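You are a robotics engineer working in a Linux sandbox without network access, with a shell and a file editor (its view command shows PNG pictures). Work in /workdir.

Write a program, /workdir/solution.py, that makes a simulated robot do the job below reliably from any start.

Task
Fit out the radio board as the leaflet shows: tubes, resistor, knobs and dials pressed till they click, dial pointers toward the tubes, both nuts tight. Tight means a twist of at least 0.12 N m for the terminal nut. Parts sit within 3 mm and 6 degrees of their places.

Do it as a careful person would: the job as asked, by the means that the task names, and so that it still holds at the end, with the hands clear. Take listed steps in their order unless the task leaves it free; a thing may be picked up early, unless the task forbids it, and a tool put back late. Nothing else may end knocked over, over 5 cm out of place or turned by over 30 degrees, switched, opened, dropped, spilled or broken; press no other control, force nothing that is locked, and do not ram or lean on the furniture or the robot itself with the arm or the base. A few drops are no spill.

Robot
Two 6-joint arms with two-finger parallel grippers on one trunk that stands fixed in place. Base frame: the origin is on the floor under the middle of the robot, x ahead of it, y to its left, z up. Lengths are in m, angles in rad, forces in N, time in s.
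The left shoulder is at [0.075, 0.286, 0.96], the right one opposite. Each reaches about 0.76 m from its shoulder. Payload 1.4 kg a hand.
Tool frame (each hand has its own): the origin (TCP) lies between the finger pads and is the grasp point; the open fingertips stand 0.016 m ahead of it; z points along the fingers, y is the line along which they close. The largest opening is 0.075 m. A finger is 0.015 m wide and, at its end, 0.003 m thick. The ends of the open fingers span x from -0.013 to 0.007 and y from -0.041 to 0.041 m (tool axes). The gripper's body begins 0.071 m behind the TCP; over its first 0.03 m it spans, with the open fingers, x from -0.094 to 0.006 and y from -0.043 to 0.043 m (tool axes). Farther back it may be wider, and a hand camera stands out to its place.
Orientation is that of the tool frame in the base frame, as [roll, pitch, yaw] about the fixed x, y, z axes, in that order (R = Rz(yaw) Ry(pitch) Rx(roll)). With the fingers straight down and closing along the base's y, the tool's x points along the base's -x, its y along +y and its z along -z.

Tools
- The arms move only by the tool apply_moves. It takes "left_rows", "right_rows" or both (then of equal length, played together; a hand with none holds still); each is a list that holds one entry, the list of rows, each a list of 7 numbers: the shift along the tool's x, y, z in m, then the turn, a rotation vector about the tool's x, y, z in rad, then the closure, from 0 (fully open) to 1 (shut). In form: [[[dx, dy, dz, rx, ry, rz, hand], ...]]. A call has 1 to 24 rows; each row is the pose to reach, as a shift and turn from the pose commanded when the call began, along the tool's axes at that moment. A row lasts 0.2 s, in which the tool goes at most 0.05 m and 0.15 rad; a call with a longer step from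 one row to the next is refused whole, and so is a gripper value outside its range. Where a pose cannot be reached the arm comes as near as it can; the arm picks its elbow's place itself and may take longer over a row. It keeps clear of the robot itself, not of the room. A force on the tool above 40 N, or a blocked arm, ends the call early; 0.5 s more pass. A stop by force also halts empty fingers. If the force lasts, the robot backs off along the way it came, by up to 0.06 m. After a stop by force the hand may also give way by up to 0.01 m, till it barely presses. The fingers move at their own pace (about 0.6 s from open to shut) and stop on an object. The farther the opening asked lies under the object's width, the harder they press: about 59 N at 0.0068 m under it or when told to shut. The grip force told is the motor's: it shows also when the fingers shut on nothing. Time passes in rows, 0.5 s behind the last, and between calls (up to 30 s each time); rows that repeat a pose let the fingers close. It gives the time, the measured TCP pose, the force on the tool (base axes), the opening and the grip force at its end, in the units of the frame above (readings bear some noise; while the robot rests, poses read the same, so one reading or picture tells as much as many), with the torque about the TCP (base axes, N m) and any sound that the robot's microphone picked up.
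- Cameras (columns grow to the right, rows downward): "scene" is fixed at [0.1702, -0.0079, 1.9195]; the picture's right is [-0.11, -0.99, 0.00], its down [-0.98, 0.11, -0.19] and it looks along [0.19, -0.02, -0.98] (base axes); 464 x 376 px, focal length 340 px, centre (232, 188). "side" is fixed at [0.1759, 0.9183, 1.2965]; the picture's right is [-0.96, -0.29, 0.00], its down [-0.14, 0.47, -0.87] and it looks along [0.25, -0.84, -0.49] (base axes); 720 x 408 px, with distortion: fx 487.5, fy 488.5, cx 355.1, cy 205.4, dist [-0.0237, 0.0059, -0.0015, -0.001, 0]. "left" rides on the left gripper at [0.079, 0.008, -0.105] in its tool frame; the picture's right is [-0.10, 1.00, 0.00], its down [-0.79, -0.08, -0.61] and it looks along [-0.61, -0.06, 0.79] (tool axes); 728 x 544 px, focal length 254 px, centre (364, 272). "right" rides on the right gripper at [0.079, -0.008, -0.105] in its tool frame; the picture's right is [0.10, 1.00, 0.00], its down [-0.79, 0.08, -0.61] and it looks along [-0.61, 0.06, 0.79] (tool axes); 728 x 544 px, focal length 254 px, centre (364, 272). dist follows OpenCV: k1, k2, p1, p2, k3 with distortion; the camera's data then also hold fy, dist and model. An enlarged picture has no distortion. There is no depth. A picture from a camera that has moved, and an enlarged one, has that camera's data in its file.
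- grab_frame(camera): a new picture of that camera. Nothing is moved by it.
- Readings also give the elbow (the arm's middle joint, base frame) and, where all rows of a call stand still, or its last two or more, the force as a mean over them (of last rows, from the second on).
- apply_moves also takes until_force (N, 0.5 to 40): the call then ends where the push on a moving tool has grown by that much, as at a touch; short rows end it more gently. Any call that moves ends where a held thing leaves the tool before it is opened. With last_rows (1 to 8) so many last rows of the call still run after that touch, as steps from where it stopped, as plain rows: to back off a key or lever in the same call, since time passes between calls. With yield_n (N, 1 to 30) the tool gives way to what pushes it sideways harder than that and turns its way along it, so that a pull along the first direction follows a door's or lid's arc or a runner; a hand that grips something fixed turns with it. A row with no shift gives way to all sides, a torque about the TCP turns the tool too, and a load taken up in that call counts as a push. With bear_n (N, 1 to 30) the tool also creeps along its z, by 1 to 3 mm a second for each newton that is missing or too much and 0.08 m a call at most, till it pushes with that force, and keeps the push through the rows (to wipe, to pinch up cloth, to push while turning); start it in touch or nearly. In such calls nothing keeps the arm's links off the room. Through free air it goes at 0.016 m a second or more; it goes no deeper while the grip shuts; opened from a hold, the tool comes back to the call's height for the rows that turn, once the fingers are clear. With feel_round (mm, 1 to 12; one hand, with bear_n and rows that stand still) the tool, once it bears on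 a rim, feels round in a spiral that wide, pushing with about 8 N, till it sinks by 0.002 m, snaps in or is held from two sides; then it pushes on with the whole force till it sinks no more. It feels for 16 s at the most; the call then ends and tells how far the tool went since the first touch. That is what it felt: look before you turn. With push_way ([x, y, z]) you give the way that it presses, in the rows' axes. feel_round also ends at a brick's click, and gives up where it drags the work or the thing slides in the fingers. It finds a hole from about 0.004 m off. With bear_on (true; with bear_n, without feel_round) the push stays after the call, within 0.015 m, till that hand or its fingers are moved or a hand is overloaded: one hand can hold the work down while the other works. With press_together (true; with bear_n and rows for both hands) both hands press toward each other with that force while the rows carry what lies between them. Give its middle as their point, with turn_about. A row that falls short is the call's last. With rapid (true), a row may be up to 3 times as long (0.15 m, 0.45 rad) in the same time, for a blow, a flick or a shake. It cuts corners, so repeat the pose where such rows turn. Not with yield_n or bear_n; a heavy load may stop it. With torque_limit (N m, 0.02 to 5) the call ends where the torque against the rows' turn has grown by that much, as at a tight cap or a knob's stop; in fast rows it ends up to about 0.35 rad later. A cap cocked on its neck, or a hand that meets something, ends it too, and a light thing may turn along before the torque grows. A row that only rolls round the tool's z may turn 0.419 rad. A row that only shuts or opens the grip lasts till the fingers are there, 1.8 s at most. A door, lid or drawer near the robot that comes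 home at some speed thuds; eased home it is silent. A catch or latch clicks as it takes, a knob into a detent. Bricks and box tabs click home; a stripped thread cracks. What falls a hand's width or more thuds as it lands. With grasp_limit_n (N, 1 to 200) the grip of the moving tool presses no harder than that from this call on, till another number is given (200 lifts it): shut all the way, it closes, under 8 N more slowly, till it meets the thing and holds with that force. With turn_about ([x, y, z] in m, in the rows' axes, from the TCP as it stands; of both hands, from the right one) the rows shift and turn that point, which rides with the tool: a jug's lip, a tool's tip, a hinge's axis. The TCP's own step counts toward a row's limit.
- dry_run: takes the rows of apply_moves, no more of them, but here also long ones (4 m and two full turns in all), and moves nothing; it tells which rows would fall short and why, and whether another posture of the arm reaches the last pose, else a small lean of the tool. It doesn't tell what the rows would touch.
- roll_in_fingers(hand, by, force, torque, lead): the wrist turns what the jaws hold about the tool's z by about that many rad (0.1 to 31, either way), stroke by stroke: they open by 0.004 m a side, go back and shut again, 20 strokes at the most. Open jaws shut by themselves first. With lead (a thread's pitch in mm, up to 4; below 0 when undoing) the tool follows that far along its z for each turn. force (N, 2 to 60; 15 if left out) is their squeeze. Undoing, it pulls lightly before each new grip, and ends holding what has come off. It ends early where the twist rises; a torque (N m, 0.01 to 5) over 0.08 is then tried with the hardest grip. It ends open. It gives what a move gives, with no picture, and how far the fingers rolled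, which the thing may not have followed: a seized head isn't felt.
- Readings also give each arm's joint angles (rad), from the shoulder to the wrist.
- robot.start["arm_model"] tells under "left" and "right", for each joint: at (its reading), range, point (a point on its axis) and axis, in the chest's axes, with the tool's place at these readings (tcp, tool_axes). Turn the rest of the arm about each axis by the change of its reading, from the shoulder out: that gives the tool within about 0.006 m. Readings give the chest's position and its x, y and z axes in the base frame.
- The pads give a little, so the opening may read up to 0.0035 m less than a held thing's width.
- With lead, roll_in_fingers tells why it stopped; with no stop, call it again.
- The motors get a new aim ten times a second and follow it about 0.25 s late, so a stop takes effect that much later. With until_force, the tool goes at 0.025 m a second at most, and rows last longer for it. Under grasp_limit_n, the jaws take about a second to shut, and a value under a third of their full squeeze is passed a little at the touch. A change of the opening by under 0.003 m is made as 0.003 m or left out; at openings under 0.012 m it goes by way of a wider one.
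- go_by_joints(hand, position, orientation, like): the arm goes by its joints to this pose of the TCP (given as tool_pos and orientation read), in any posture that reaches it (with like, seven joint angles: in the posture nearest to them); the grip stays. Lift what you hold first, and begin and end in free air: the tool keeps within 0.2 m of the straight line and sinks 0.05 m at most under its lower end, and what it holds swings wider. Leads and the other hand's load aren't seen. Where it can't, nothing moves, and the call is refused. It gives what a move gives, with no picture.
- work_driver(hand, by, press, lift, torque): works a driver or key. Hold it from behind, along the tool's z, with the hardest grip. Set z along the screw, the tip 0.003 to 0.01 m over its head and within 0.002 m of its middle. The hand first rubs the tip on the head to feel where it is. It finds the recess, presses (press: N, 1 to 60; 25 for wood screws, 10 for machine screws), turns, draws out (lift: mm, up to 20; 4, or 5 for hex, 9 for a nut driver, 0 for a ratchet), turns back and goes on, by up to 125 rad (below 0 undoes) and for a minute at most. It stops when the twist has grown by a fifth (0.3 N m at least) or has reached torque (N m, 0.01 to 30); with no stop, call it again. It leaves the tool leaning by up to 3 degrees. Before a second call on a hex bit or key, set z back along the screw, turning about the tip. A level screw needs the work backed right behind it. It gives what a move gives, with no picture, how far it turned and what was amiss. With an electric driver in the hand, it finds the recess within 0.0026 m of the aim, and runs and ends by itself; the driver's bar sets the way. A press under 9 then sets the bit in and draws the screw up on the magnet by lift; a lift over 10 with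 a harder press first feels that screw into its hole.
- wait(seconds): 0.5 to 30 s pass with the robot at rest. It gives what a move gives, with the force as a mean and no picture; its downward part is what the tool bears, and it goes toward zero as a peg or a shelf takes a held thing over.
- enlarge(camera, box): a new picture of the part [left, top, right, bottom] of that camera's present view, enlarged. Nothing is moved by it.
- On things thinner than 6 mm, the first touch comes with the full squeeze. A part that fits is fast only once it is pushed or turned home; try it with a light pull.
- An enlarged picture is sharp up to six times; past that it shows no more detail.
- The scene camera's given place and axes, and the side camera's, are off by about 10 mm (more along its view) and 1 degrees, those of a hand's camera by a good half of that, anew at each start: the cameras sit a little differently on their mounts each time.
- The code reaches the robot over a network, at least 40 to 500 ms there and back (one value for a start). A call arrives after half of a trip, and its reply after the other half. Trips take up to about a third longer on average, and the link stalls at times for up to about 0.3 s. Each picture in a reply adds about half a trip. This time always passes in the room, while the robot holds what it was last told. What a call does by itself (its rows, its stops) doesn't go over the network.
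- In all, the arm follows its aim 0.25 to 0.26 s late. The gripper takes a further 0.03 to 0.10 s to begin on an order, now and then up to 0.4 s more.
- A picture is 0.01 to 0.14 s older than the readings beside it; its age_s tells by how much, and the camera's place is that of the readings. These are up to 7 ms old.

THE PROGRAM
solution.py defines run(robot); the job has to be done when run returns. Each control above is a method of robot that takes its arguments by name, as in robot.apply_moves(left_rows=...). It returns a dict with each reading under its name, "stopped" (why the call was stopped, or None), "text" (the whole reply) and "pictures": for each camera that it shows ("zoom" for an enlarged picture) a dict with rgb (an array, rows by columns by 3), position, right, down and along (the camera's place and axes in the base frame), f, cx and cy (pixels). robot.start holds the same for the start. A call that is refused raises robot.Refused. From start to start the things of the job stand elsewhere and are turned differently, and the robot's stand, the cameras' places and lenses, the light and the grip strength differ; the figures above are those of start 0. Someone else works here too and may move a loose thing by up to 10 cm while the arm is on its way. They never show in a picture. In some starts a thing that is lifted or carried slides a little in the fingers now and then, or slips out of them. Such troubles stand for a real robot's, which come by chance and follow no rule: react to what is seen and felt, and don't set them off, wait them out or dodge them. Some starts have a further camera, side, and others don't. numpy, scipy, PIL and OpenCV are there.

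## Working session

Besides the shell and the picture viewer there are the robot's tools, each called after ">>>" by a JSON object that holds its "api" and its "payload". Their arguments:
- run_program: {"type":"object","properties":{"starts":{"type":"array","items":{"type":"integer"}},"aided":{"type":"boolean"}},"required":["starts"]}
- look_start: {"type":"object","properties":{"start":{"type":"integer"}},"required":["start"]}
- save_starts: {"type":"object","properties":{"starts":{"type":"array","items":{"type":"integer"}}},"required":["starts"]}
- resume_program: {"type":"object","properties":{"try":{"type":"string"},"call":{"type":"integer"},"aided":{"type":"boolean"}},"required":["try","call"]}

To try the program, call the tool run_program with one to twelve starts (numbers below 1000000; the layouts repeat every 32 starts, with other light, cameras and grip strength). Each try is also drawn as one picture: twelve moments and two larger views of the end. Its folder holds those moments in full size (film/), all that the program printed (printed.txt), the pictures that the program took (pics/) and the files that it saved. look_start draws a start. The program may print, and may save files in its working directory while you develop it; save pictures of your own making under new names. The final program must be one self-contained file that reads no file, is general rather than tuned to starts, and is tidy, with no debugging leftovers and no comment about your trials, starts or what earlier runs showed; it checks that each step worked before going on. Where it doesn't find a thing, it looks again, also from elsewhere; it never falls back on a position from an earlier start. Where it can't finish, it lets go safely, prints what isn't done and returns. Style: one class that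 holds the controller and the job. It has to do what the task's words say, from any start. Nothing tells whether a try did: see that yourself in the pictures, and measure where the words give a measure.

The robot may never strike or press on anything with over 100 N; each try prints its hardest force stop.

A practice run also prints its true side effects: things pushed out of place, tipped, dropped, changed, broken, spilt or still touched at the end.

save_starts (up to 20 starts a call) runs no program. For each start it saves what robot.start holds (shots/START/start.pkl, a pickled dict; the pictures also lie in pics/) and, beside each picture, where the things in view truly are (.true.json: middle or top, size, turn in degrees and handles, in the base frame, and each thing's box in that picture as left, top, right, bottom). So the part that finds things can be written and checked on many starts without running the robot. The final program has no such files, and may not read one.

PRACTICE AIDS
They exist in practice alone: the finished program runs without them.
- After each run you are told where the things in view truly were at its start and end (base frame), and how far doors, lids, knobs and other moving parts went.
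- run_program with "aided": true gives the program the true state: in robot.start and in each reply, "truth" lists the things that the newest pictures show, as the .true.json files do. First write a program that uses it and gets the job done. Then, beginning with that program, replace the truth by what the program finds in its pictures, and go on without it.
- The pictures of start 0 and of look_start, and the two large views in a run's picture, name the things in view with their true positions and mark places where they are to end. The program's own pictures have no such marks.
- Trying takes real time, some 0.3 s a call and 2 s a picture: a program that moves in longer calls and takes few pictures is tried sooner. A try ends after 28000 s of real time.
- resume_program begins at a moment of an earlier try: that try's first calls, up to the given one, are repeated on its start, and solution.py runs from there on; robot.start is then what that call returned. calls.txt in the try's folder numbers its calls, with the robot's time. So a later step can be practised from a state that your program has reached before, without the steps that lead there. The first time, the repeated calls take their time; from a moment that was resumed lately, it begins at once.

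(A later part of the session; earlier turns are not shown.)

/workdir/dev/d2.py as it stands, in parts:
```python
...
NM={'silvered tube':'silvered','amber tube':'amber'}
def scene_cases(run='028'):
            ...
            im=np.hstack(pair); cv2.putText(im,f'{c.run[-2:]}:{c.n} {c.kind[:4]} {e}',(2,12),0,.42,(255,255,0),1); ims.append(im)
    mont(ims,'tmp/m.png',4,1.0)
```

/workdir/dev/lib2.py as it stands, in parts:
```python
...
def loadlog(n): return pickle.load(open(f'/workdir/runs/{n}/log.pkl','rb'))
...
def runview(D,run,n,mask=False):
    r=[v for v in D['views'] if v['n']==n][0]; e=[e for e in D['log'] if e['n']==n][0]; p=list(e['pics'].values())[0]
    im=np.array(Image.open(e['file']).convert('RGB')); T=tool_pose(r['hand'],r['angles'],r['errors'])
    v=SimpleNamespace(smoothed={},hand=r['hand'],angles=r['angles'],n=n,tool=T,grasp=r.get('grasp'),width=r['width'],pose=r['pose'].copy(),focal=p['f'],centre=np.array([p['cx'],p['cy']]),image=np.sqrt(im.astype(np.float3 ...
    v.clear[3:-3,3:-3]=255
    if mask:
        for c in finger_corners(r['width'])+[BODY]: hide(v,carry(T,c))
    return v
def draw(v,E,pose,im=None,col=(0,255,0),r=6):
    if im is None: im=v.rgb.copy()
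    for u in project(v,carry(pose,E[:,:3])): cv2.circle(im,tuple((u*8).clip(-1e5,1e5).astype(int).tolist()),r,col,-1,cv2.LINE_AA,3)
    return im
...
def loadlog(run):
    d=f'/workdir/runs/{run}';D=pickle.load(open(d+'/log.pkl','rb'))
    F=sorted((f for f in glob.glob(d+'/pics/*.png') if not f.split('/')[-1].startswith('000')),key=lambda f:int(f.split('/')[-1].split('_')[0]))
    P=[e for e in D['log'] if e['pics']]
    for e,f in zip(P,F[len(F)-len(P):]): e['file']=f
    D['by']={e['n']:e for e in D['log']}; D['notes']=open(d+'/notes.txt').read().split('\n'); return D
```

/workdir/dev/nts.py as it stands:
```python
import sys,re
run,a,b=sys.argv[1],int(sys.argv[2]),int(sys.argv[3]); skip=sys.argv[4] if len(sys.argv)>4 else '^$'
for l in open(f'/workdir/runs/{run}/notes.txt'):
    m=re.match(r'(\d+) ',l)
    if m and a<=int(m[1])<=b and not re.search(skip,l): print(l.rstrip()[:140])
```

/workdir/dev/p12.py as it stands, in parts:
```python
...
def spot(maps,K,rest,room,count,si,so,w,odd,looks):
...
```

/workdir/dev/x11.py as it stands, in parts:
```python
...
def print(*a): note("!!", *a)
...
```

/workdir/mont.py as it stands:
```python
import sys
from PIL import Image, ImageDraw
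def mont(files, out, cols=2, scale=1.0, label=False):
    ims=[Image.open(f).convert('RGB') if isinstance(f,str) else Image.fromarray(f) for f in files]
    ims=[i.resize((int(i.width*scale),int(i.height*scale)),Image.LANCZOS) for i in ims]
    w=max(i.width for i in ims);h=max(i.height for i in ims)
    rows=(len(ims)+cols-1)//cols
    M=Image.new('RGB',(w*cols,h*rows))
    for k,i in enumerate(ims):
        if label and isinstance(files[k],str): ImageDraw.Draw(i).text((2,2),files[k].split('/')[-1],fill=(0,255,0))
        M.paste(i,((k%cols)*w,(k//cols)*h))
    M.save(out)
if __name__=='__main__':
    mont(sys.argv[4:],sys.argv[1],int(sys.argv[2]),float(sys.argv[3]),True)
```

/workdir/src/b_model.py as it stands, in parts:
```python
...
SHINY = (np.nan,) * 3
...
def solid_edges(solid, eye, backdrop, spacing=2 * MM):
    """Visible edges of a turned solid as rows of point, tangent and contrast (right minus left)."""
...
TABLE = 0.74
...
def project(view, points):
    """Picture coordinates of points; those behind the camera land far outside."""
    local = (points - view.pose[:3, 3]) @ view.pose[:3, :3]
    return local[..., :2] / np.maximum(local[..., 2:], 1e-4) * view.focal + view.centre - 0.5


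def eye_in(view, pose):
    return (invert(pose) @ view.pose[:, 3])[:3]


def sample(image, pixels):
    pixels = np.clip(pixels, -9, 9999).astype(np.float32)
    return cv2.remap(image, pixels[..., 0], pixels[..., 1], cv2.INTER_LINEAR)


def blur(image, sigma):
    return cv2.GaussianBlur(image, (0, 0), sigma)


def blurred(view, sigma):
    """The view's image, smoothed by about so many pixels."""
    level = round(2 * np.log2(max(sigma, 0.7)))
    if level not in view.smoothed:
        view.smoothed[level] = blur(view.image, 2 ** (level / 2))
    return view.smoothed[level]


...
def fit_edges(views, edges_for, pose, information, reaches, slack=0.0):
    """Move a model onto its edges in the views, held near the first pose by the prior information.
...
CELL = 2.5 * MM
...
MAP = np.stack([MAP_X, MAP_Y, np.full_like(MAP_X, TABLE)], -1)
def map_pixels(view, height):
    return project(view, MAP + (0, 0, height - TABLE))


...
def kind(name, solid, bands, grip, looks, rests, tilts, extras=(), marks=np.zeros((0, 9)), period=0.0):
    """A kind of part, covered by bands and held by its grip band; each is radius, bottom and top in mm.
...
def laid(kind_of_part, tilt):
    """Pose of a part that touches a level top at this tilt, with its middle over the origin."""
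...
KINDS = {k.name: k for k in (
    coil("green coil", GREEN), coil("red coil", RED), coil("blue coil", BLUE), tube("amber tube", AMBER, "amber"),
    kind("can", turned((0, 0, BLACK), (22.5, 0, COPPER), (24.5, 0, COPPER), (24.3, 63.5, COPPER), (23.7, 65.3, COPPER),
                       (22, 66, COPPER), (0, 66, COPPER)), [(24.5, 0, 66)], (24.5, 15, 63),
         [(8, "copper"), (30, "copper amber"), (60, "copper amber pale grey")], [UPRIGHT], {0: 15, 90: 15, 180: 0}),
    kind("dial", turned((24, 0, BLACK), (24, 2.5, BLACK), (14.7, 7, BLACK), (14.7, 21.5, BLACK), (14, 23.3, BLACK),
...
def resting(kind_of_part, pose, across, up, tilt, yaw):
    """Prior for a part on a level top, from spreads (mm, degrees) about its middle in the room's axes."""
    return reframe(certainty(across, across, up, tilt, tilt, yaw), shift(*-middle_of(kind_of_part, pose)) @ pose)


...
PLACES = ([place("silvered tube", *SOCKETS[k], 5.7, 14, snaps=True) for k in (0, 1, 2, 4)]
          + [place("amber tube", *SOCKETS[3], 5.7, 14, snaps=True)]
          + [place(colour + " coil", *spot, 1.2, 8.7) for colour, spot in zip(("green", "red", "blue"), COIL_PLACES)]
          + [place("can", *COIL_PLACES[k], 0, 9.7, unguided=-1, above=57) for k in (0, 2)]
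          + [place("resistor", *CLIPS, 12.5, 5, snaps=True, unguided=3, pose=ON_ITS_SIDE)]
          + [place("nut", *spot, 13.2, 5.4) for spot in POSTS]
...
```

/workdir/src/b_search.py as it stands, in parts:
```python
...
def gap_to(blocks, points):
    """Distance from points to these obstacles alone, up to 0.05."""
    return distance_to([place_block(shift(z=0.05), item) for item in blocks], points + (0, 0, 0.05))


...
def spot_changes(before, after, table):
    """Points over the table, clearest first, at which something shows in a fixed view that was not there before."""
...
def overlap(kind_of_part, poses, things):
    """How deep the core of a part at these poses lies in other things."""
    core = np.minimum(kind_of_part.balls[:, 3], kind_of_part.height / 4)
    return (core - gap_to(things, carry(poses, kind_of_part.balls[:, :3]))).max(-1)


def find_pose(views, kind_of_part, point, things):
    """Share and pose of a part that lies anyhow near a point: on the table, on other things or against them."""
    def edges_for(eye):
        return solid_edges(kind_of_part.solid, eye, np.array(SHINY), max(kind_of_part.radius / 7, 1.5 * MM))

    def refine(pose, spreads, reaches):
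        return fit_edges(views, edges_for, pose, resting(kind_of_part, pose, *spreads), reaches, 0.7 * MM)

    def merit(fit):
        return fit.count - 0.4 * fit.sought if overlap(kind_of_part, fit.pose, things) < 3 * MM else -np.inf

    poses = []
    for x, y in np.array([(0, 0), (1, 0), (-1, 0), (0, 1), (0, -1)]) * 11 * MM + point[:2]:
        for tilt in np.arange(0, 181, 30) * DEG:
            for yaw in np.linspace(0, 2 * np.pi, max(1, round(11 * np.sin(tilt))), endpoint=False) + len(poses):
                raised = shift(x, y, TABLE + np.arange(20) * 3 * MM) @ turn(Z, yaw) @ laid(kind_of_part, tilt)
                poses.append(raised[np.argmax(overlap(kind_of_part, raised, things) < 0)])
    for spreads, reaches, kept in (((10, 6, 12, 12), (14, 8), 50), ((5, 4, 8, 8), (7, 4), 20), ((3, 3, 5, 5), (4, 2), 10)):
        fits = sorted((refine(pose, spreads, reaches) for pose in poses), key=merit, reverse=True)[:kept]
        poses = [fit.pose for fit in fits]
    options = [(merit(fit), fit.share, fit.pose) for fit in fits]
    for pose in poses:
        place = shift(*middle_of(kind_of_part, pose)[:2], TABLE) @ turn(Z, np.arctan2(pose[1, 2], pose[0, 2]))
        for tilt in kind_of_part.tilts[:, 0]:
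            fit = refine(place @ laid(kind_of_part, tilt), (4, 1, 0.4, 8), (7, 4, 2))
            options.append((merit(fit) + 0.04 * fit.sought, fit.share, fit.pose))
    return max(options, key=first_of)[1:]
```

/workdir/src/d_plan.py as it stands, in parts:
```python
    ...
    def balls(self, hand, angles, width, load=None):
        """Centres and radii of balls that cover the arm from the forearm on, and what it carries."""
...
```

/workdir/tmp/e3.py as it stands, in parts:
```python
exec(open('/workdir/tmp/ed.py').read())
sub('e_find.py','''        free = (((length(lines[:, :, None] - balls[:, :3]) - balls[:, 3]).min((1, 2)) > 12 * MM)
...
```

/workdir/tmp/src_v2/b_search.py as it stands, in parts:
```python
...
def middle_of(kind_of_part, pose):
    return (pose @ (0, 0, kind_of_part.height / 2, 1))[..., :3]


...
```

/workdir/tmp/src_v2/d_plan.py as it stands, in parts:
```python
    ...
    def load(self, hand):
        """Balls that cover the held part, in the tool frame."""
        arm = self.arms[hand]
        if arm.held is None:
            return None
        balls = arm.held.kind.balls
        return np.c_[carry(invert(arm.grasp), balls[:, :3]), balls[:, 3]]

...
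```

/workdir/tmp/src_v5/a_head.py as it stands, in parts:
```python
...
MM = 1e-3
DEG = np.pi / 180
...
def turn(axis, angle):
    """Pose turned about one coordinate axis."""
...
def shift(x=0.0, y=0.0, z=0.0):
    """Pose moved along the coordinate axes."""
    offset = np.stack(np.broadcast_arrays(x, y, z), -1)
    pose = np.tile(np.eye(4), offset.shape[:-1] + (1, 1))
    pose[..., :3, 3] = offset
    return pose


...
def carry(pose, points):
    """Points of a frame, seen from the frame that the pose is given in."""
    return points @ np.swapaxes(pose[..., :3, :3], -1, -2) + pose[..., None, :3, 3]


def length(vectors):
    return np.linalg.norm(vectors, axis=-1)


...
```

```bash
cd /workdir && cp -r src tmp/src_v6 && cat tmp/ed.py && cat > tmp/e1.py <<'E'
exec(open('/workdir/tmp/ed.py').read())
s=open('/workdir/src/b_search.py').read()
i=s.index('def find_pose')
s=s[:i]+'''def find_pose(views, kind_of_part, point, things, racks):
    """Share and pose of a part that lies anyhow near a point: on the table, on other things or against them."""
    def edges_for(eye):
        return solid_edges(kind_of_part.solid, eye, np.array(SHINY), max(kind_of_part.radius / 7, 1.5 * MM))

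    def merit(fit):
        return fit.count - 0.4 * fit.sought if overlap(kind_of_part, fit.pose, things) < 3 * MM else -np.inf

    def narrow(poses, *stages):
        fits = []
        for spreads, reaches, kept in stages:
            fits = sorted((fit_edges(views, edges_for, pose, resting(kind_of_part, pose, *spreads), reaches, 0.7 * MM)
                           for pose in poses), key=merit, reverse=True)[:kept]
            poses = [fit.pose for fit in fits]
        return fits

    def scatter(rests, radius):
        count = 1 + int(4 * (radius / (15 * MM)) ** 2)
        spots = radius * np.sqrt(np.arange(count) / count) * np.exp(2.4j * np.arange(count)) + point[0] + 1j * point[1]
        return [shift(spot.real, spot.imag, TABLE) @ turn(Z, yaw + k) @ rest for k, spot in enumerate(spots) for rest in rests
                for yaw in np.linspace(0, 2 * np.pi, max(1, round(11 * length(rest[:2, 2]))), endpoint=False)]

    def is_borne(pose):
        return (gap_to(things + racks, carry(pose, kind_of_part.balls[:, :3])) - kind_of_part.balls[:, 3]).min() < 4 * MM

    rests = [*laid(kind_of_part, kind_of_part.tilts[:, 0]), *kind_of_part.rests[2:]]
    level = narrow(scatter(rests, 12 * MM + 0.35 * kind_of_part.height),
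                   ((10, 0.5, 0.3, 14), (14, 8), 30), ((5, 1, 0.4, 8), (7, 4), 8), ((3, 1, 0.4, 5), (4, 2), 1))
    stacks = [shift(z=np.arange(20) * 3 * MM) @ pose for pose in scatter(laid(kind_of_part, np.arange(0, 181, 30) * DEG), 16 * MM)]
    raised = [stack[np.argmax(overlap(kind_of_part, stack, things + racks) < 0)] for stack in stacks]
    leaning = narrow(filter(is_borne, raised),
                     ((10, 6, 12, 12), (14, 8), 50), ((5, 4, 8, 8), (7, 4), 20), ((3, 3, 5, 5), (4, 2), 10))
    options = [(merit(fit) + 0.04 * fit.sought, fit) for fit in level] + [(merit(fit), fit) for fit in leaning if is_borne(fit.pose)]
    score, fit = max(options, key=first_of)
    return fit.share * np.isfinite(score), fit.pose
'''
open('/workdir/src/b_search.py','w').write(s)
E
python tmp/e1.py; cat > dev/d3.py <<'E'
exec(open('/workdir/dev/lib2.py').read())
import time
for s in sys.argv[1:]:
    run=f'028_start{s}'; D=loadlog(run); ck=pickle.load(open(sorted(glob.glob(f'runs/{run}/ck_*'))[0],'rb')); racks=ck['racks']; nw=1+len(ck['walls'])
    for r in pickle.load(open(f'runs/{run}/drops.pkl','rb')):
        if r['what']!='identify' or len(r['views'])<2: continue
        K=KINDS[r['kind']]; V=[runview(D,run,n,True) for n in r['views']]; things=r['things'][:nw]+r['things'][nw+len(racks):]
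        t0=time.process_time(); sh,pose=find_pose(V,K,r['point'],things,racks); m=middle_of(K,pose)
        old=[l for l in D['notes'] if l.startswith(f"{r['views'][-1]} identify")]; old=old[0].split('] ')[1].split()[0] if old else '-'
        t=min(r['truth'],key=lambda t:length((np.array(t[0])-r['point'])[:2]),default=None); off=t and length((np.array(t[0])-r['point'])[:2])*1e3; tilt=np.arccos(pose[2,2].clip(-1,1))/DEG
        if t and off<70:
            err=length(np.array(t[0])-m)*1e3; ok=err<14 and abs(tilt-t[1])<13
            print(s,r['views'][-1],r['kind'][:5],'OK ' if ok else 'BAD','%.2f'%sh,'old',old,'seed %.0f err %.0f tilt %.0f/%s z %.0f/%.0f cpu %.0f'%(off,err,tilt,t[1],m[2]*1e3,t[0][2]*1e3,time.process_time()-t0),flush=True)
        else: print(s,r['views'][-1],r['kind'][:5],'none','%.2f'%sh,'old',old,'tilt %.0f'%tilt,flush=True)
E
export OMP_NUM_THREADS=1; (timeout 560 python dev/d3.py 35 34 32 33 36 37 > tmp/d3a.txt 2>&1 &) ; timeout 560 python dev/d3.py 48 42 43 46 40 45 > tmp/d3b.txt 2>&1; cat tmp/d3a.txt tmp/d3b.txt | wc -l
```

```text
import re
def sub(f,a,b,n=1):
    p='/workdir/src/'+f; s=open(p).read(); assert s.count(a)>=1,(f,a); assert n==0 or s.count(a)==n,(f,a,s.count(a)); open(p,'w').write(s.replace(a,b))
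def method(f,name,new):
    """replace a whole def (method or function)"""
    p='/workdir/src/'+f; s=open(p).read(); m=re.search(r'^( *)def '+name+r'\(',s,re.M); assert m,(f,name); ind=m[1]
    e=re.compile(r'\n\n+(?='+ind+r'\S)' if not ind else r'\n\n+(?= {0,4}\S)').search(s,m.end()); end=e.start() if e else len(s.rstrip('\n'))
    open(p,'w').write(s[:m.start()]+new.strip('\n')+s[end:])
109
```

```bash
cd /workdir && sleep 20; cat tmp/d3a.txt tmp/d3b.txt > tmp/d3.txt; grep -c OK tmp/d3.txt; grep OK tmp/d3.txt | awk '{print $5}' | sort | tr '\n' ' '; echo; grep OK tmp/d3.txt | awk '$5<0.66'; grep BAD tmp/d3.txt; grep none tmp/d3.txt | awk '$5>0.42' ; grep OK tmp/d3.txt | awk '{print $NF}' | sort -n | tail -3; tail -n2 tmp/d3a.txt tmp/d3b.txt
```

```text
48
0.38 0.55 0.62 0.63 0.64 0.67 0.68 0.68 0.69 0.70 0.71 0.71 0.71 0.71 0.72 0.72 0.72 0.72 0.73 0.73 0.73 0.74 0.77 0.78 0.79 0.80 0.80 0.80 0.80 0.81 0.81 0.82 0.83 0.83 0.83 0.85 0.85 0.85 0.86 0.88 0.88 0.93 0.93 0.93 0.93 OK OK OK 
35 202 can OK  0.38 old 0.46 seed 49 err 12 tilt 90/90 z 765/764 cpu 9
32 417 silve OK  0.55 old 0.48 seed 37 err 7 tilt 86/87 z 759/757 cpu 16
42 124 can OK  0.62 old 0.62 seed 32 err 8 tilt 90/90 z 767/764 cpu 6
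42 184 nut OK  0.63 old 0.63 seed 10 err 8 tilt 53/48 z 751/750 cpu 6
42 364 silve OK  0.64 old 0.65 seed 7 err 8 tilt 86/86 z 760/758 cpu 15
32 249 amber BAD 0.58 old 0.49 seed 28 err 71 tilt 86/86 z 759/758 cpu 16
32 257 amber BAD 0.48 old 0.48 seed 69 err 78 tilt 88/86 z 815/758 cpu 17
48 189 knob BAD 0.57 old 0.56 seed 51 err 63 tilt 90/90 z 755/753 cpu 7
48 384 silve BAD 0.43 old 0.43 seed 25 err 44 tilt 0/87 z 786/757 cpu 18
42 212 knob BAD 0.69 old 0.68 seed 9 err 10 tilt 55/90 z 789/782 cpu 6
42 537 knob BAD 0.69 old 0.73 seed 61 err 63 tilt 62/90 z 789/782 cpu 7
43 132 knob BAD 0.66 old 0.66 seed 20 err 14 tilt 0/0 z 750/750 cpu 3
43 157 knob BAD 0.34 old 0.41 seed 69 err 69 tilt 90/0 z 754/750 cpu 3
43 223 dial BAD 0.72 old 0.68 seed 15 err 15 tilt 0/0 z 748/752 cpu 3
43 314 green BAD 0.54 old 0.57 seed 14 err 26 tilt 130/91 z 791/779 cpu 15
46 299 silve BAD 0.48 old 0.38 seed 16 err 31 tilt 86/86 z 758/758 cpu 16
46 306 silve BAD 0.45 old 0.40 seed 52 err 33 tilt 86/86 z 759/758 cpu 13
46 336 silve BAD 0.46 old 0.42 seed 19 err 15 tilt 86/86 z 759/758 cpu 18
46 373 silve BAD 0.46 old 0.46 seed 21 err 32 tilt 137/86 z 771/758 cpu 17
46 410 silve BAD 0.44 old 0.50 seed 30 err 26 tilt 86/86 z 756/758 cpu 16
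40 82 green BAD 0.72 old 0.73 seed 23 err 16 tilt 89/90 z 761/755 cpu 7
40 302 can BAD 0.35 old 0.35 seed 51 err 79 tilt 56/0 z 833/773 cpu 12
35 163 nut none 0.75 old 0.75 tilt 0
35 209 can none 0.46 old 0.47 tilt 64
35 318 resis none 0.75 old 0.75 tilt 90
35 399 silve none 0.49 old 0.46 tilt 129
34 361 resis none 0.84 old 0.85 tilt 90
32 161 nut none 0.75 old 0.75 tilt 177
32 219 knob none 0.60 old 0.53 tilt 40
32 272 amber none 0.50 old 0.50 tilt 60
32 328 amber none 0.47 old 0.52 tilt 86
32 359 resis none 0.72 old 0.72 tilt 90
32 441 silve none 0.46 old 0.45 tilt 90
32 519 nut none 0.44 old 0.58 tilt 90
48 249 nut none 0.89 old 0.89 tilt 2
48 314 amber none 0.48 old 0.49 tilt 86
48 353 resis none 0.80 old 0.80 tilt 90
42 239 resis none 0.80 old 0.80 tilt 90
43 164 knob none 0.55 old 0.57 tilt 98
43 281 nut none 0.71 old 0.72 tilt 0
43 344 resis none 0.72 old 0.71 tilt 90
43 384 resis none 0.78 old 0.63 tilt 90
43 428 resis none 0.43 old 0.33 tilt 90
43 436 resis none 0.75 old 0.75 tilt 90
40 222 can none 0.43 old 0.47 tilt 69
17
18
18
==> tmp/d3a.txt <==
33 142 dial OK  0.73 old 0.75 seed 15 err 8 tilt 0/0 z 757/752 cpu 3
33 170 dial OK  0.88 old 0.86 seed 5 err 8 tilt 180/180 z 756/752 cpu 3

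==> tmp/d3b.txt <==
40 265 can none 0.42 old 0.42 tilt 90
40 302 can BAD 0.35 old 0.35 seed 51 err 79 tilt 56/0 z 833/773 cpu 12
```

```bash
cd /workdir && pkill -f d3.py; cat > dev/d4.py <<'E'
exec(open('/workdir/dev/lib2.py').read())
ims=[]
for a in sys.argv[1:]:
    s,n=a.split(':'); run=f'028_start{s}'; D=loadlog(run); ck=pickle.load(open(sorted(glob.glob(f'runs/{run}/ck_*'))[0],'rb')); racks=ck['racks']; nw=1+len(ck['walls'])
    r=[r for r in pickle.load(open(f'runs/{run}/drops.pkl','rb')) if r['what']=='identify' and r['views'][-1:]==[int(n)]][0]
    K=KINDS[r['kind']]; V=[runview(D,run,n,True) for n in r['views']]; things=r['things'][:nw]+r['things'][nw+len(racks):]
    sh,pose=find_pose(V,K,r['point'],things,racks); print(a,sh,[v.hand for v in V],middle_of(K,pose)*1e3,r['truth'])
    for v in V:
        im=draw(v,solid_edges(K.solid,eye_in(v,pose),np.array(SHINY)),pose,r=14); cv2.putText(im,f'{a} {v.hand} {sh:.2f}',(5,30),0,1,(255,255,0),2); ims.append(im)
mont(ims,'tmp/m.png',6,0.32)
E
OMP_NUM_THREADS=1 python dev/d4.py 32:249 48:384 46:299 46:336 46:410 43:314 35:405 35:449
```

```text
32:249 0.5750511228029073 ['right', 'left', 'right'] [ 558.95 -110.69  758.95] [([0.58, -0.043, 0.758], 86, -89.0)]
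48:384 0.43209090923695376 ['left', 'left', 'right'] [496.94 154.48 786.29] [([0.587, 0.13, 0.758], 87, -159.0), ([0.505, 0.123, 0.757], 87, -160.0), ([0.329, 0.5, 0.758], 86, 155.0), ([0.242, 0.286, 0.758], 86, -176.0)]
46:299 0.48405208908214237 ['left', 'left', 'left'] [353.45 291.46 758.5 ] [([0.62, 0.581, 0.758], 86, -161.0), ([0.404, 0.541, 0.758], 86, 10.0), ([0.384, 0.298, 0.758], 86, 94.0), ([0.31, 0.338, 0.758], 86, -91.0)]
46:336 0.46157123398396166 ['left', 'left', 'left'] [369.33 298.56 758.75] [([0.62, 0.581, 0.758], 86, -161.0), ([0.404, 0.541, 0.758], 86, 10.0), ([0.384, 0.298, 0.758], 86, 94.0), ([0.31, 0.338, 0.758], 86, -91.0)]
46:410 0.44372281873875374 ['left', 'left', 'left'] [358.19 293.91 756.42] [([0.62, 0.581, 0.758], 86, -161.0), ([0.404, 0.541, 0.758], 86, 10.0), ([0.384, 0.298, 0.758], 86, 94.0), ([0.31, 0.338, 0.758], 86, -91.0)]
43:314 0.5376379058281965 ['right', 'right', 'right'] [ 383.55 -200.36  791.34] [([0.406, -0.197, 0.779], 91, 9.0)]
35:405 0.70501566590191 ['left', 'left', 'left'] [458.16 336.11 791.07] [([0.589, 0.403, 0.758], 86, 22.0), ([0.463, 0.328, 0.79], 0, -87.0), ([0.31, 0.465, 0.758], 86, -48.0), ([0.202, 0.306, 0.757], 80, -125.0)]
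35:449 0.6874883787788398 ['left', 'left', 'left'] [457.71 335.4  790.95] [([0.589, 0.403, 0.758], 86, 22.0), ([0.463, 0.328, 0.79], 0, -87.0), ([0.31, 0.465, 0.758], 86, -48.0), ([0.202, 0.306, 0.757], 80, -125.0)]
```

View /workdir/tmp/m.png

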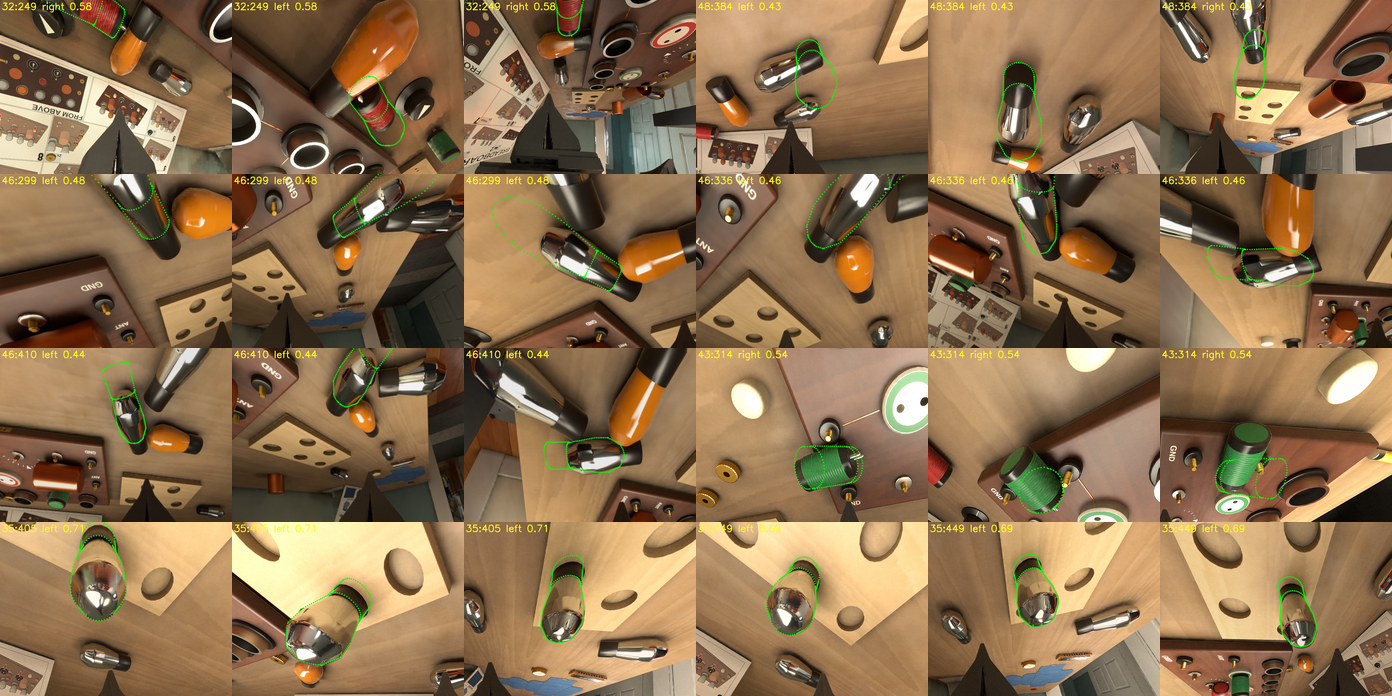

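```bash
cd /workdir && cat > dev/d5.py <<'E'
exec(open('/workdir/dev/d2.py').read().split("if __name__")[0])
if not os.path.exists('tmp/cases.pkl'):
    C=[]
    for c in scene_cases():
        R=[r for r in pickle.load(open(f'runs/{c.run}/drops.pkl','rb')) if r['what']=='scene']; th=lambda n:(lambda t:t['things'] if isinstance(t,dict) else t)([r for r in R if r['n']==n][0]['truth'])
        ck=pickle.load(open(sorted(glob.glob(f'runs/{c.run}/ck_*'))[0],'rb')); c.poses=[(pl.kind.name,p.pose) for pl,p in zip(PLACES,ck['parts']) if p.pose is not None]
        c.ta,c.tb=th(c.before.n),th(c.after.n); del c.D
        for v in (c.before,c.after): v.smoothed={}; v.image=None
        C.append(c)
    pickle.dump(C,open('tmp/cases.pkl','wb'))
C=pickle.load(open('tmp/cases.pkl','rb'))
for c in C:
    for v in (c.before,c.after): v.image=np.sqrt(v.rgb.astype(np.float32)/255+.01)
def compare_views(before, after):
    old, new = blurred(before, 0.7), blurred(after, 0.7)
    old = old * np.median(new / old, (0, 1))
    near = np.ones((3, 3))
    change = length(np.maximum(np.maximum(new - cv2.dilate(old, near), cv2.erode(old, near) - new), 0))
    change = np.minimum(change, 0.15) * ((before.clear & after.clear) == 255)
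    ground = cv2.medianBlur(np.uint8(new * 250), 31) / np.float32(250)
    ratio = np.log(new / ground)
    shade = np.clip(ratio.mean(-1, keepdims=True), -SH, 0)
    return change, np.minimum(change, length((ratio - shade) * ground)*GAIN)
def spots(view,fresh,K,allowed):
    level = blur(sample(fresh, map_pixels(view, TABLE + 0.02)), SIG*max(K.radius, K.height/2) / CELL) * allowed
    points = []
    while level.max() > 0.003 and len(points) < 3:
        at = np.unravel_index(level.argmax(), level.shape); points.append(MAP[at]+(0,0,.02))
        level = level * (length(MAP-MAP[at])>K.height/2+.025)
    return points
if __name__=='__main__':
  def rate(f):
    E=[]
    for c in C:
        if c.new is None or c.new[2]<.73: continue
        K=KINDS[c.kind]; P=f(c); e=[length((p-c.new)[:2])/(12*MM+.35*K.height+5*MM) for p in P[:3]]; E.append(next((k for k,x in enumerate(e) if x<1),9))
    return np.bincount(E,minlength=10)[[0,1,2,9]]
  print('old',rate(lambda c:spot_changes(c.before,c.after,c.table)))
  for SH in (0,.25,.5):
    for GAIN in (1,):
      for SIG in (.3,.5):
        print(SH,GAIN,SIG,rate(lambda c:spots(c.after,compare_views(c.before,c.after)[1],KINDS[c.kind],c.table)))
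  SH=.25; M=[]
  for c in C:
    ch=compare_views(c.before,c.after)[0]
    for k,pose in c.poses:
        K=KINDS[k]; m=middle_of(K,pose); a=[t for t in c.ta if NM.get(k,k) in t['name'] and length(np.array(t['centre'])-m)<.022]
        if not a: continue
        mv=min([length(np.array(t['centre'])-a[0]['centre']) for t in c.tb if t['name']==a[0]['name']],default=1)
        pts=carry(pose,(K.balls[:,None,:3]+K.balls[:,None,3:]*.7*np.vstack([np.eye(3),-np.eye(3)])).reshape(-1,3)); u=project(c.after,pts)[None]
        M.append((mv,sample(ch,u).mean(),k,(sample(c.after.clear,u)==255).mean()))
  for lo,hi in ((0,.002),(.002,.008),(.008,.02),(.02,9)): 
    x=[m[1] for m in M if lo<=m[0]<hi and m[3]>.8]; print(lo,hi,len(x),(np.percentile(x,[0,5,25,50,90,95,99,100])*100).round(1))
  print([(m[2],round(m[1],3)) for m in M if m[0]>.008 and m[1]<.02 and m[3]>.8], np.mean([m[3]<.8 for m in M]))
E
python dev/d5.py
```

```text
old [45  7  0  4]
0 1 0.3 [52  2  0  2]
0 1 0.5 [52  1  0  3]
0.25 1 0.3 [50  3  0  3]
0.25 1 0.5 [50  3  0  3]
0.5 1 0.3 [49  4  0  3]
0.5 1 0.5 [49  4  0  3]
0 0.002 581 [0.  0.  0.  0.  0.1 0.1 0.3 1.7]
0.002 0.008 6 [1.2 1.5 2.6 2.9 3.8 4.1 4.3 4.4]Traceback (most recent call last):
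  File "/workdir/dev/d5.py", line 53, in <module>
    x=[m[1] for m in M if lo<=m[0]<hi and m[3]>.8]; print(lo,hi,len(x),(np.percentile(x,[0,5,25,50,90,95,99,100])*100).round(1))
                                                                        ~~~~~~~~~~~~~^^^^^^^^^^^^^^^^^^^^^^^^^^^^
    return _quantile_unchecked(
        a, q, axis, out, overwrite_input, method, keepdims, weights)
    return _ureduce(a,
                    func=_quantile_ureduce_func,
    ...<5 lines>...
                    overwrite_input=overwrite_input,
                    method=method)
    r = func(a, **kwargs)
    result = _quantile(arr,
                       quantiles=q,
    ...<2 lines>...
                       out=out,
                       weights=wgt)
    slices_having_nans = np.isnan(arr[-1, ...])
                                  ~~~^^^^^^^^^
IndexError: index -1 is out of bounds for axis 0 with size 0
```

```bash
cd /workdir && sed -i 's/(.002,.008),(.008,.02),(.02,9)/(.002,.02),(.02,9)/' dev/d5.py && python dev/d5.py | tail -4
```

```text
0 0.002 581 [0.  0.  0.  0.  0.1 0.1 0.3 1.7]
0.002 0.02 6 [1.2 1.5 2.6 2.9 3.8 4.1 4.3 4.4]
0.02 9 52 [ 2.1  6.   8.2  9.6 13.  14.7 14.9 15. ]
[] 0.18494897959183673
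```

```bash
cd /workdir && cat > tmp/t9.py <<'E'
__name__='x'; exec(open('/workdir/dev/d5.py').read())
SH=0; GAIN=1; SIG=.3; ims=[]; E=[]
for c in C:
    keep=c.after.clear.copy()
    for v in (c.before,c.after): v.clear[3:-3,3:-3]=255
    ch,fresh=compare_views(c.before,c.after)
    if c.new is not None and c.new[2]>.73:
        K=KINDS[c.kind]; P=spots(c.after,fresh,K,c.table); e=[length((p-c.new)[:2])/(12*MM+.35*K.height+5*MM) for p in P[:3]]; E.append(next((k for k,x in enumerate(e) if x<1),9))
    if len(ims)<6 and c.n%5==0:
        im=c.after.rgb.copy(); im[keep==0]=im[keep==0]*0.7+np.uint8([0,0,70]); im[...,0]=np.maximum(im[...,0],np.uint8(fresh/.15*255)); im[fresh>.05,1:]=0; ims.append(im)
print(np.bincount(E,minlength=10)[[0,1,2,9]]); mont(ims,'tmp/m.png',3,1)
E
python tmp/t9.py
```

```text
[50  3  0  3]
```

View /workdir/tmp/m.png

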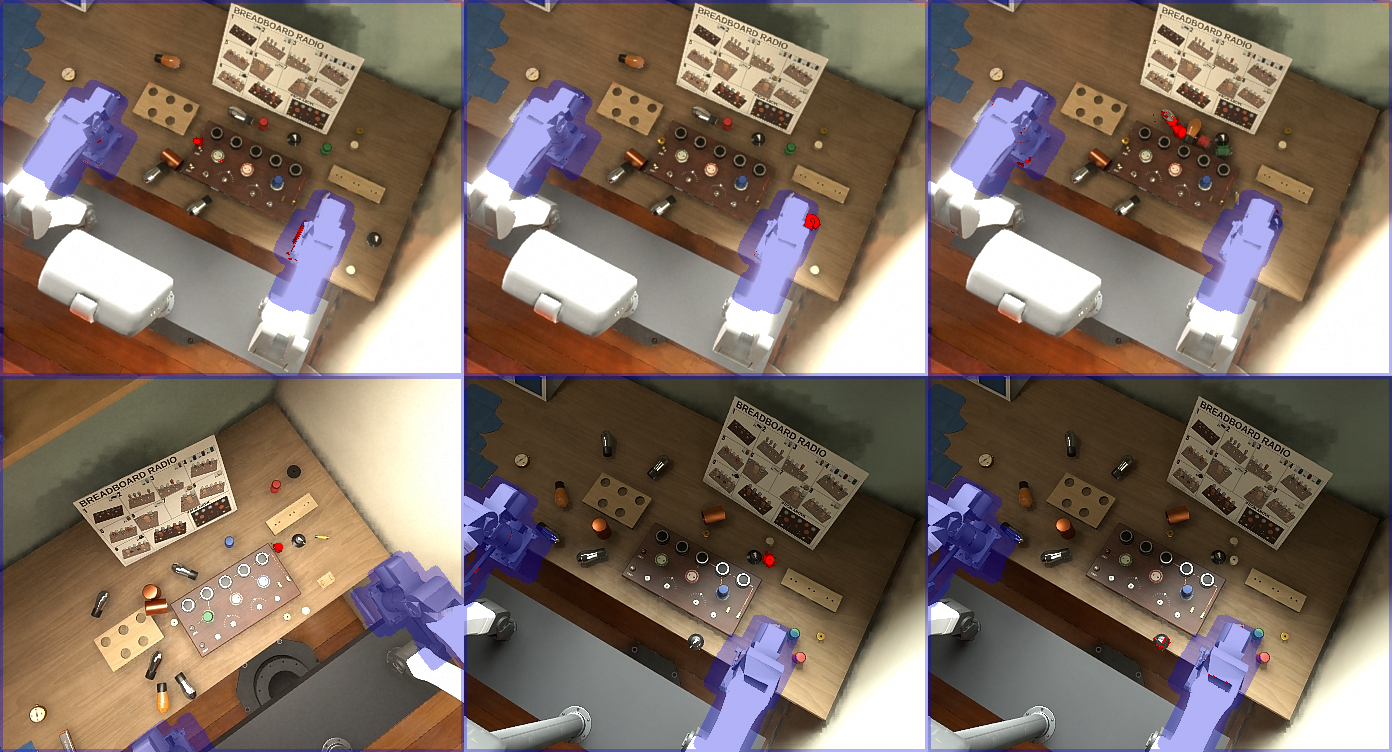

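```bash
cd /workdir && python dev/nts.py 027_start1 270 300 'board|held|align'; python dev/nts.py 027_start8 70 95 'board|held|align|found'; python dev/nts.py 027_start16 485 530 'board|held|align'; grep -il "moved\|someone" runs/02[5-8]_start*/*.txt | head; ls runs/027_start1
```

```text
272 == 5 green coil t 474.30 cpu 57.56
276 examine right (0.69) 1.86 [0.4 0.6 2.6]
278 examine right (0.83) 6.71 [-1.1 0.9 0.0]
278 plan l:(0 99.00) r:(596 0.04) direct (0.16 right)
278 grasp right lean 48 to -67 cam 48 tilt -0
281   see [-0.1 -0.0 -0.0 -0.0 0.0 0.3] 0.01
281 !! green coil: it is no longer where it was
283 examine right (0.14) inf [-5.5 -0.1 0.0]
290 found green coil ([319.5 -490.8 768.3])
292 examine right (0.61) 4.13 [1.1 1.9 3.0]
292 plan l:(0 99.00) r:(1839 0.25) direct (0.39 right)
292 grasp right lean 52 to -77 cam 52 tilt 0
295   see [1.3 1.6 -0.4 0.1 0.1 7.4] 0.74
297   see [-2.0 -0.2 -0.1 0.1 0.1 2.4] 0.85
299   see [-0.2 -0.7 0.3 0.1 0.1 0.6] 0.83
71 examine left (0.93) 0.59 [-0.5 0.9 1.1]
74 examine right (0.76) 1.59 [5.2 11.1 1.0]
74 plan l:(1051 0.37) r:(0 99.00) direct (inf)
74 detour (inf left) 0.81
74 drag 9.49 left lean 50 to -20 cam 0 tilt -50 [-64.1 76.3 0.0]
78   see [-2.3 -2.6 -0.3 0.0 -0.1 0.7] 0.27
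78 !! red coil: it is no longer where it was
78 == 0 silvered tube t 179.70 cpu 44.07
80 examine left (0.83 0.49) inf [0.7 -1.8 -0.1]
80 plan l:(1373 0.58) r:(0 99.00) direct (inf left)
80 detour (1.65 left) 0.00
80 grasp left lean 43 to -57 cam 38 tilt 17
83   see [-0.5 -1.0 2.2 -0.1 -0.1 -0.0] 0.71
85   see [0.7 -1.1 3.0 -0.3 -0.2 -0.0] 0.72
87   see [-0.9 0.6 -0.4 0.6 -0.0 0.0] 0.80
87  near [0.5 -0.2 -0.5]
88 gripped 36.60
90 destination 0.85
486  probe [0.0 -0.2 3.0] (2.60 1.50 1.50) (None None)
487  press (0 0 -13) snap (0.80 1.40 9.60) None
490 == 11 nut t 907.20 cpu 65.15
492 examine right (0.84) inf [-0.8 -0.9 0.2]
492 plan l:(0 99.00) r:(1591 0.85) direct (2.28 right)
492 grasp right lean 20 to -5 cam 20 tilt -0
496   see [0.3 0.1 0.0 -0.0 0.0 0.0] 0.02
496 !! nut: it is no longer where it was
498 examine right (0.04) inf [11.3 -1.8 0.0]
504 found nut ([303.7 -376.5 746.5])
506 examine right (0.84) inf [0.7 -3.1 0.1]
506 plan l:(0 99.00) r:(1962 0.77) direct (1.97 right)
506 grasp right lean 22 to -51 cam 22 tilt -0
509   see [1.3 2.5 0.8 -0.0 -0.0 -0.0] 0.86
511   see [-0.7 -0.8 0.7 -0.0 -0.0 -0.0] 0.89
513   see [0.0 0.0 0.0 -0.0 0.0 0.0] 0.90
515   see [-0.1 -0.3 0.5 -0.0 -0.0 -0.0] 0.89
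515  near [-0.1 -1.1 -0.3]
516 gripped 21.80
518 destination 1.14
518 insert lean 22 to 66 cam 22 tilt -0
518 !! nut: there is no free way
518 destination 2.70
527 examine right (0.87) inf [0.9 3.9 0.0]
527 plan l:(1397 0.74) r:(1890 0.78) direct (0.92 left)
527 grasp left lean 42 to -74 cam 42 tilt 0
runs/028_start37/notes.txt
runs/028_start37/printed.txt
calls.txt
ck_121.pkl
ck_171.pkl
ck_204.pkl
ck_235.pkl
ck_272.pkl
ck_322.pkl
ck_362.pkl
ck_408.pkl
ck_435.pkl
ck_465.pkl
ck_497.pkl
ck_622.pkl
ck_68.pkl
ck_737.pkl
ck_771.pkl
ck_799.pkl
ck_833.pkl
film
film.png
log.pkl
notes.txt
pics
printed.txt
solution.py
```

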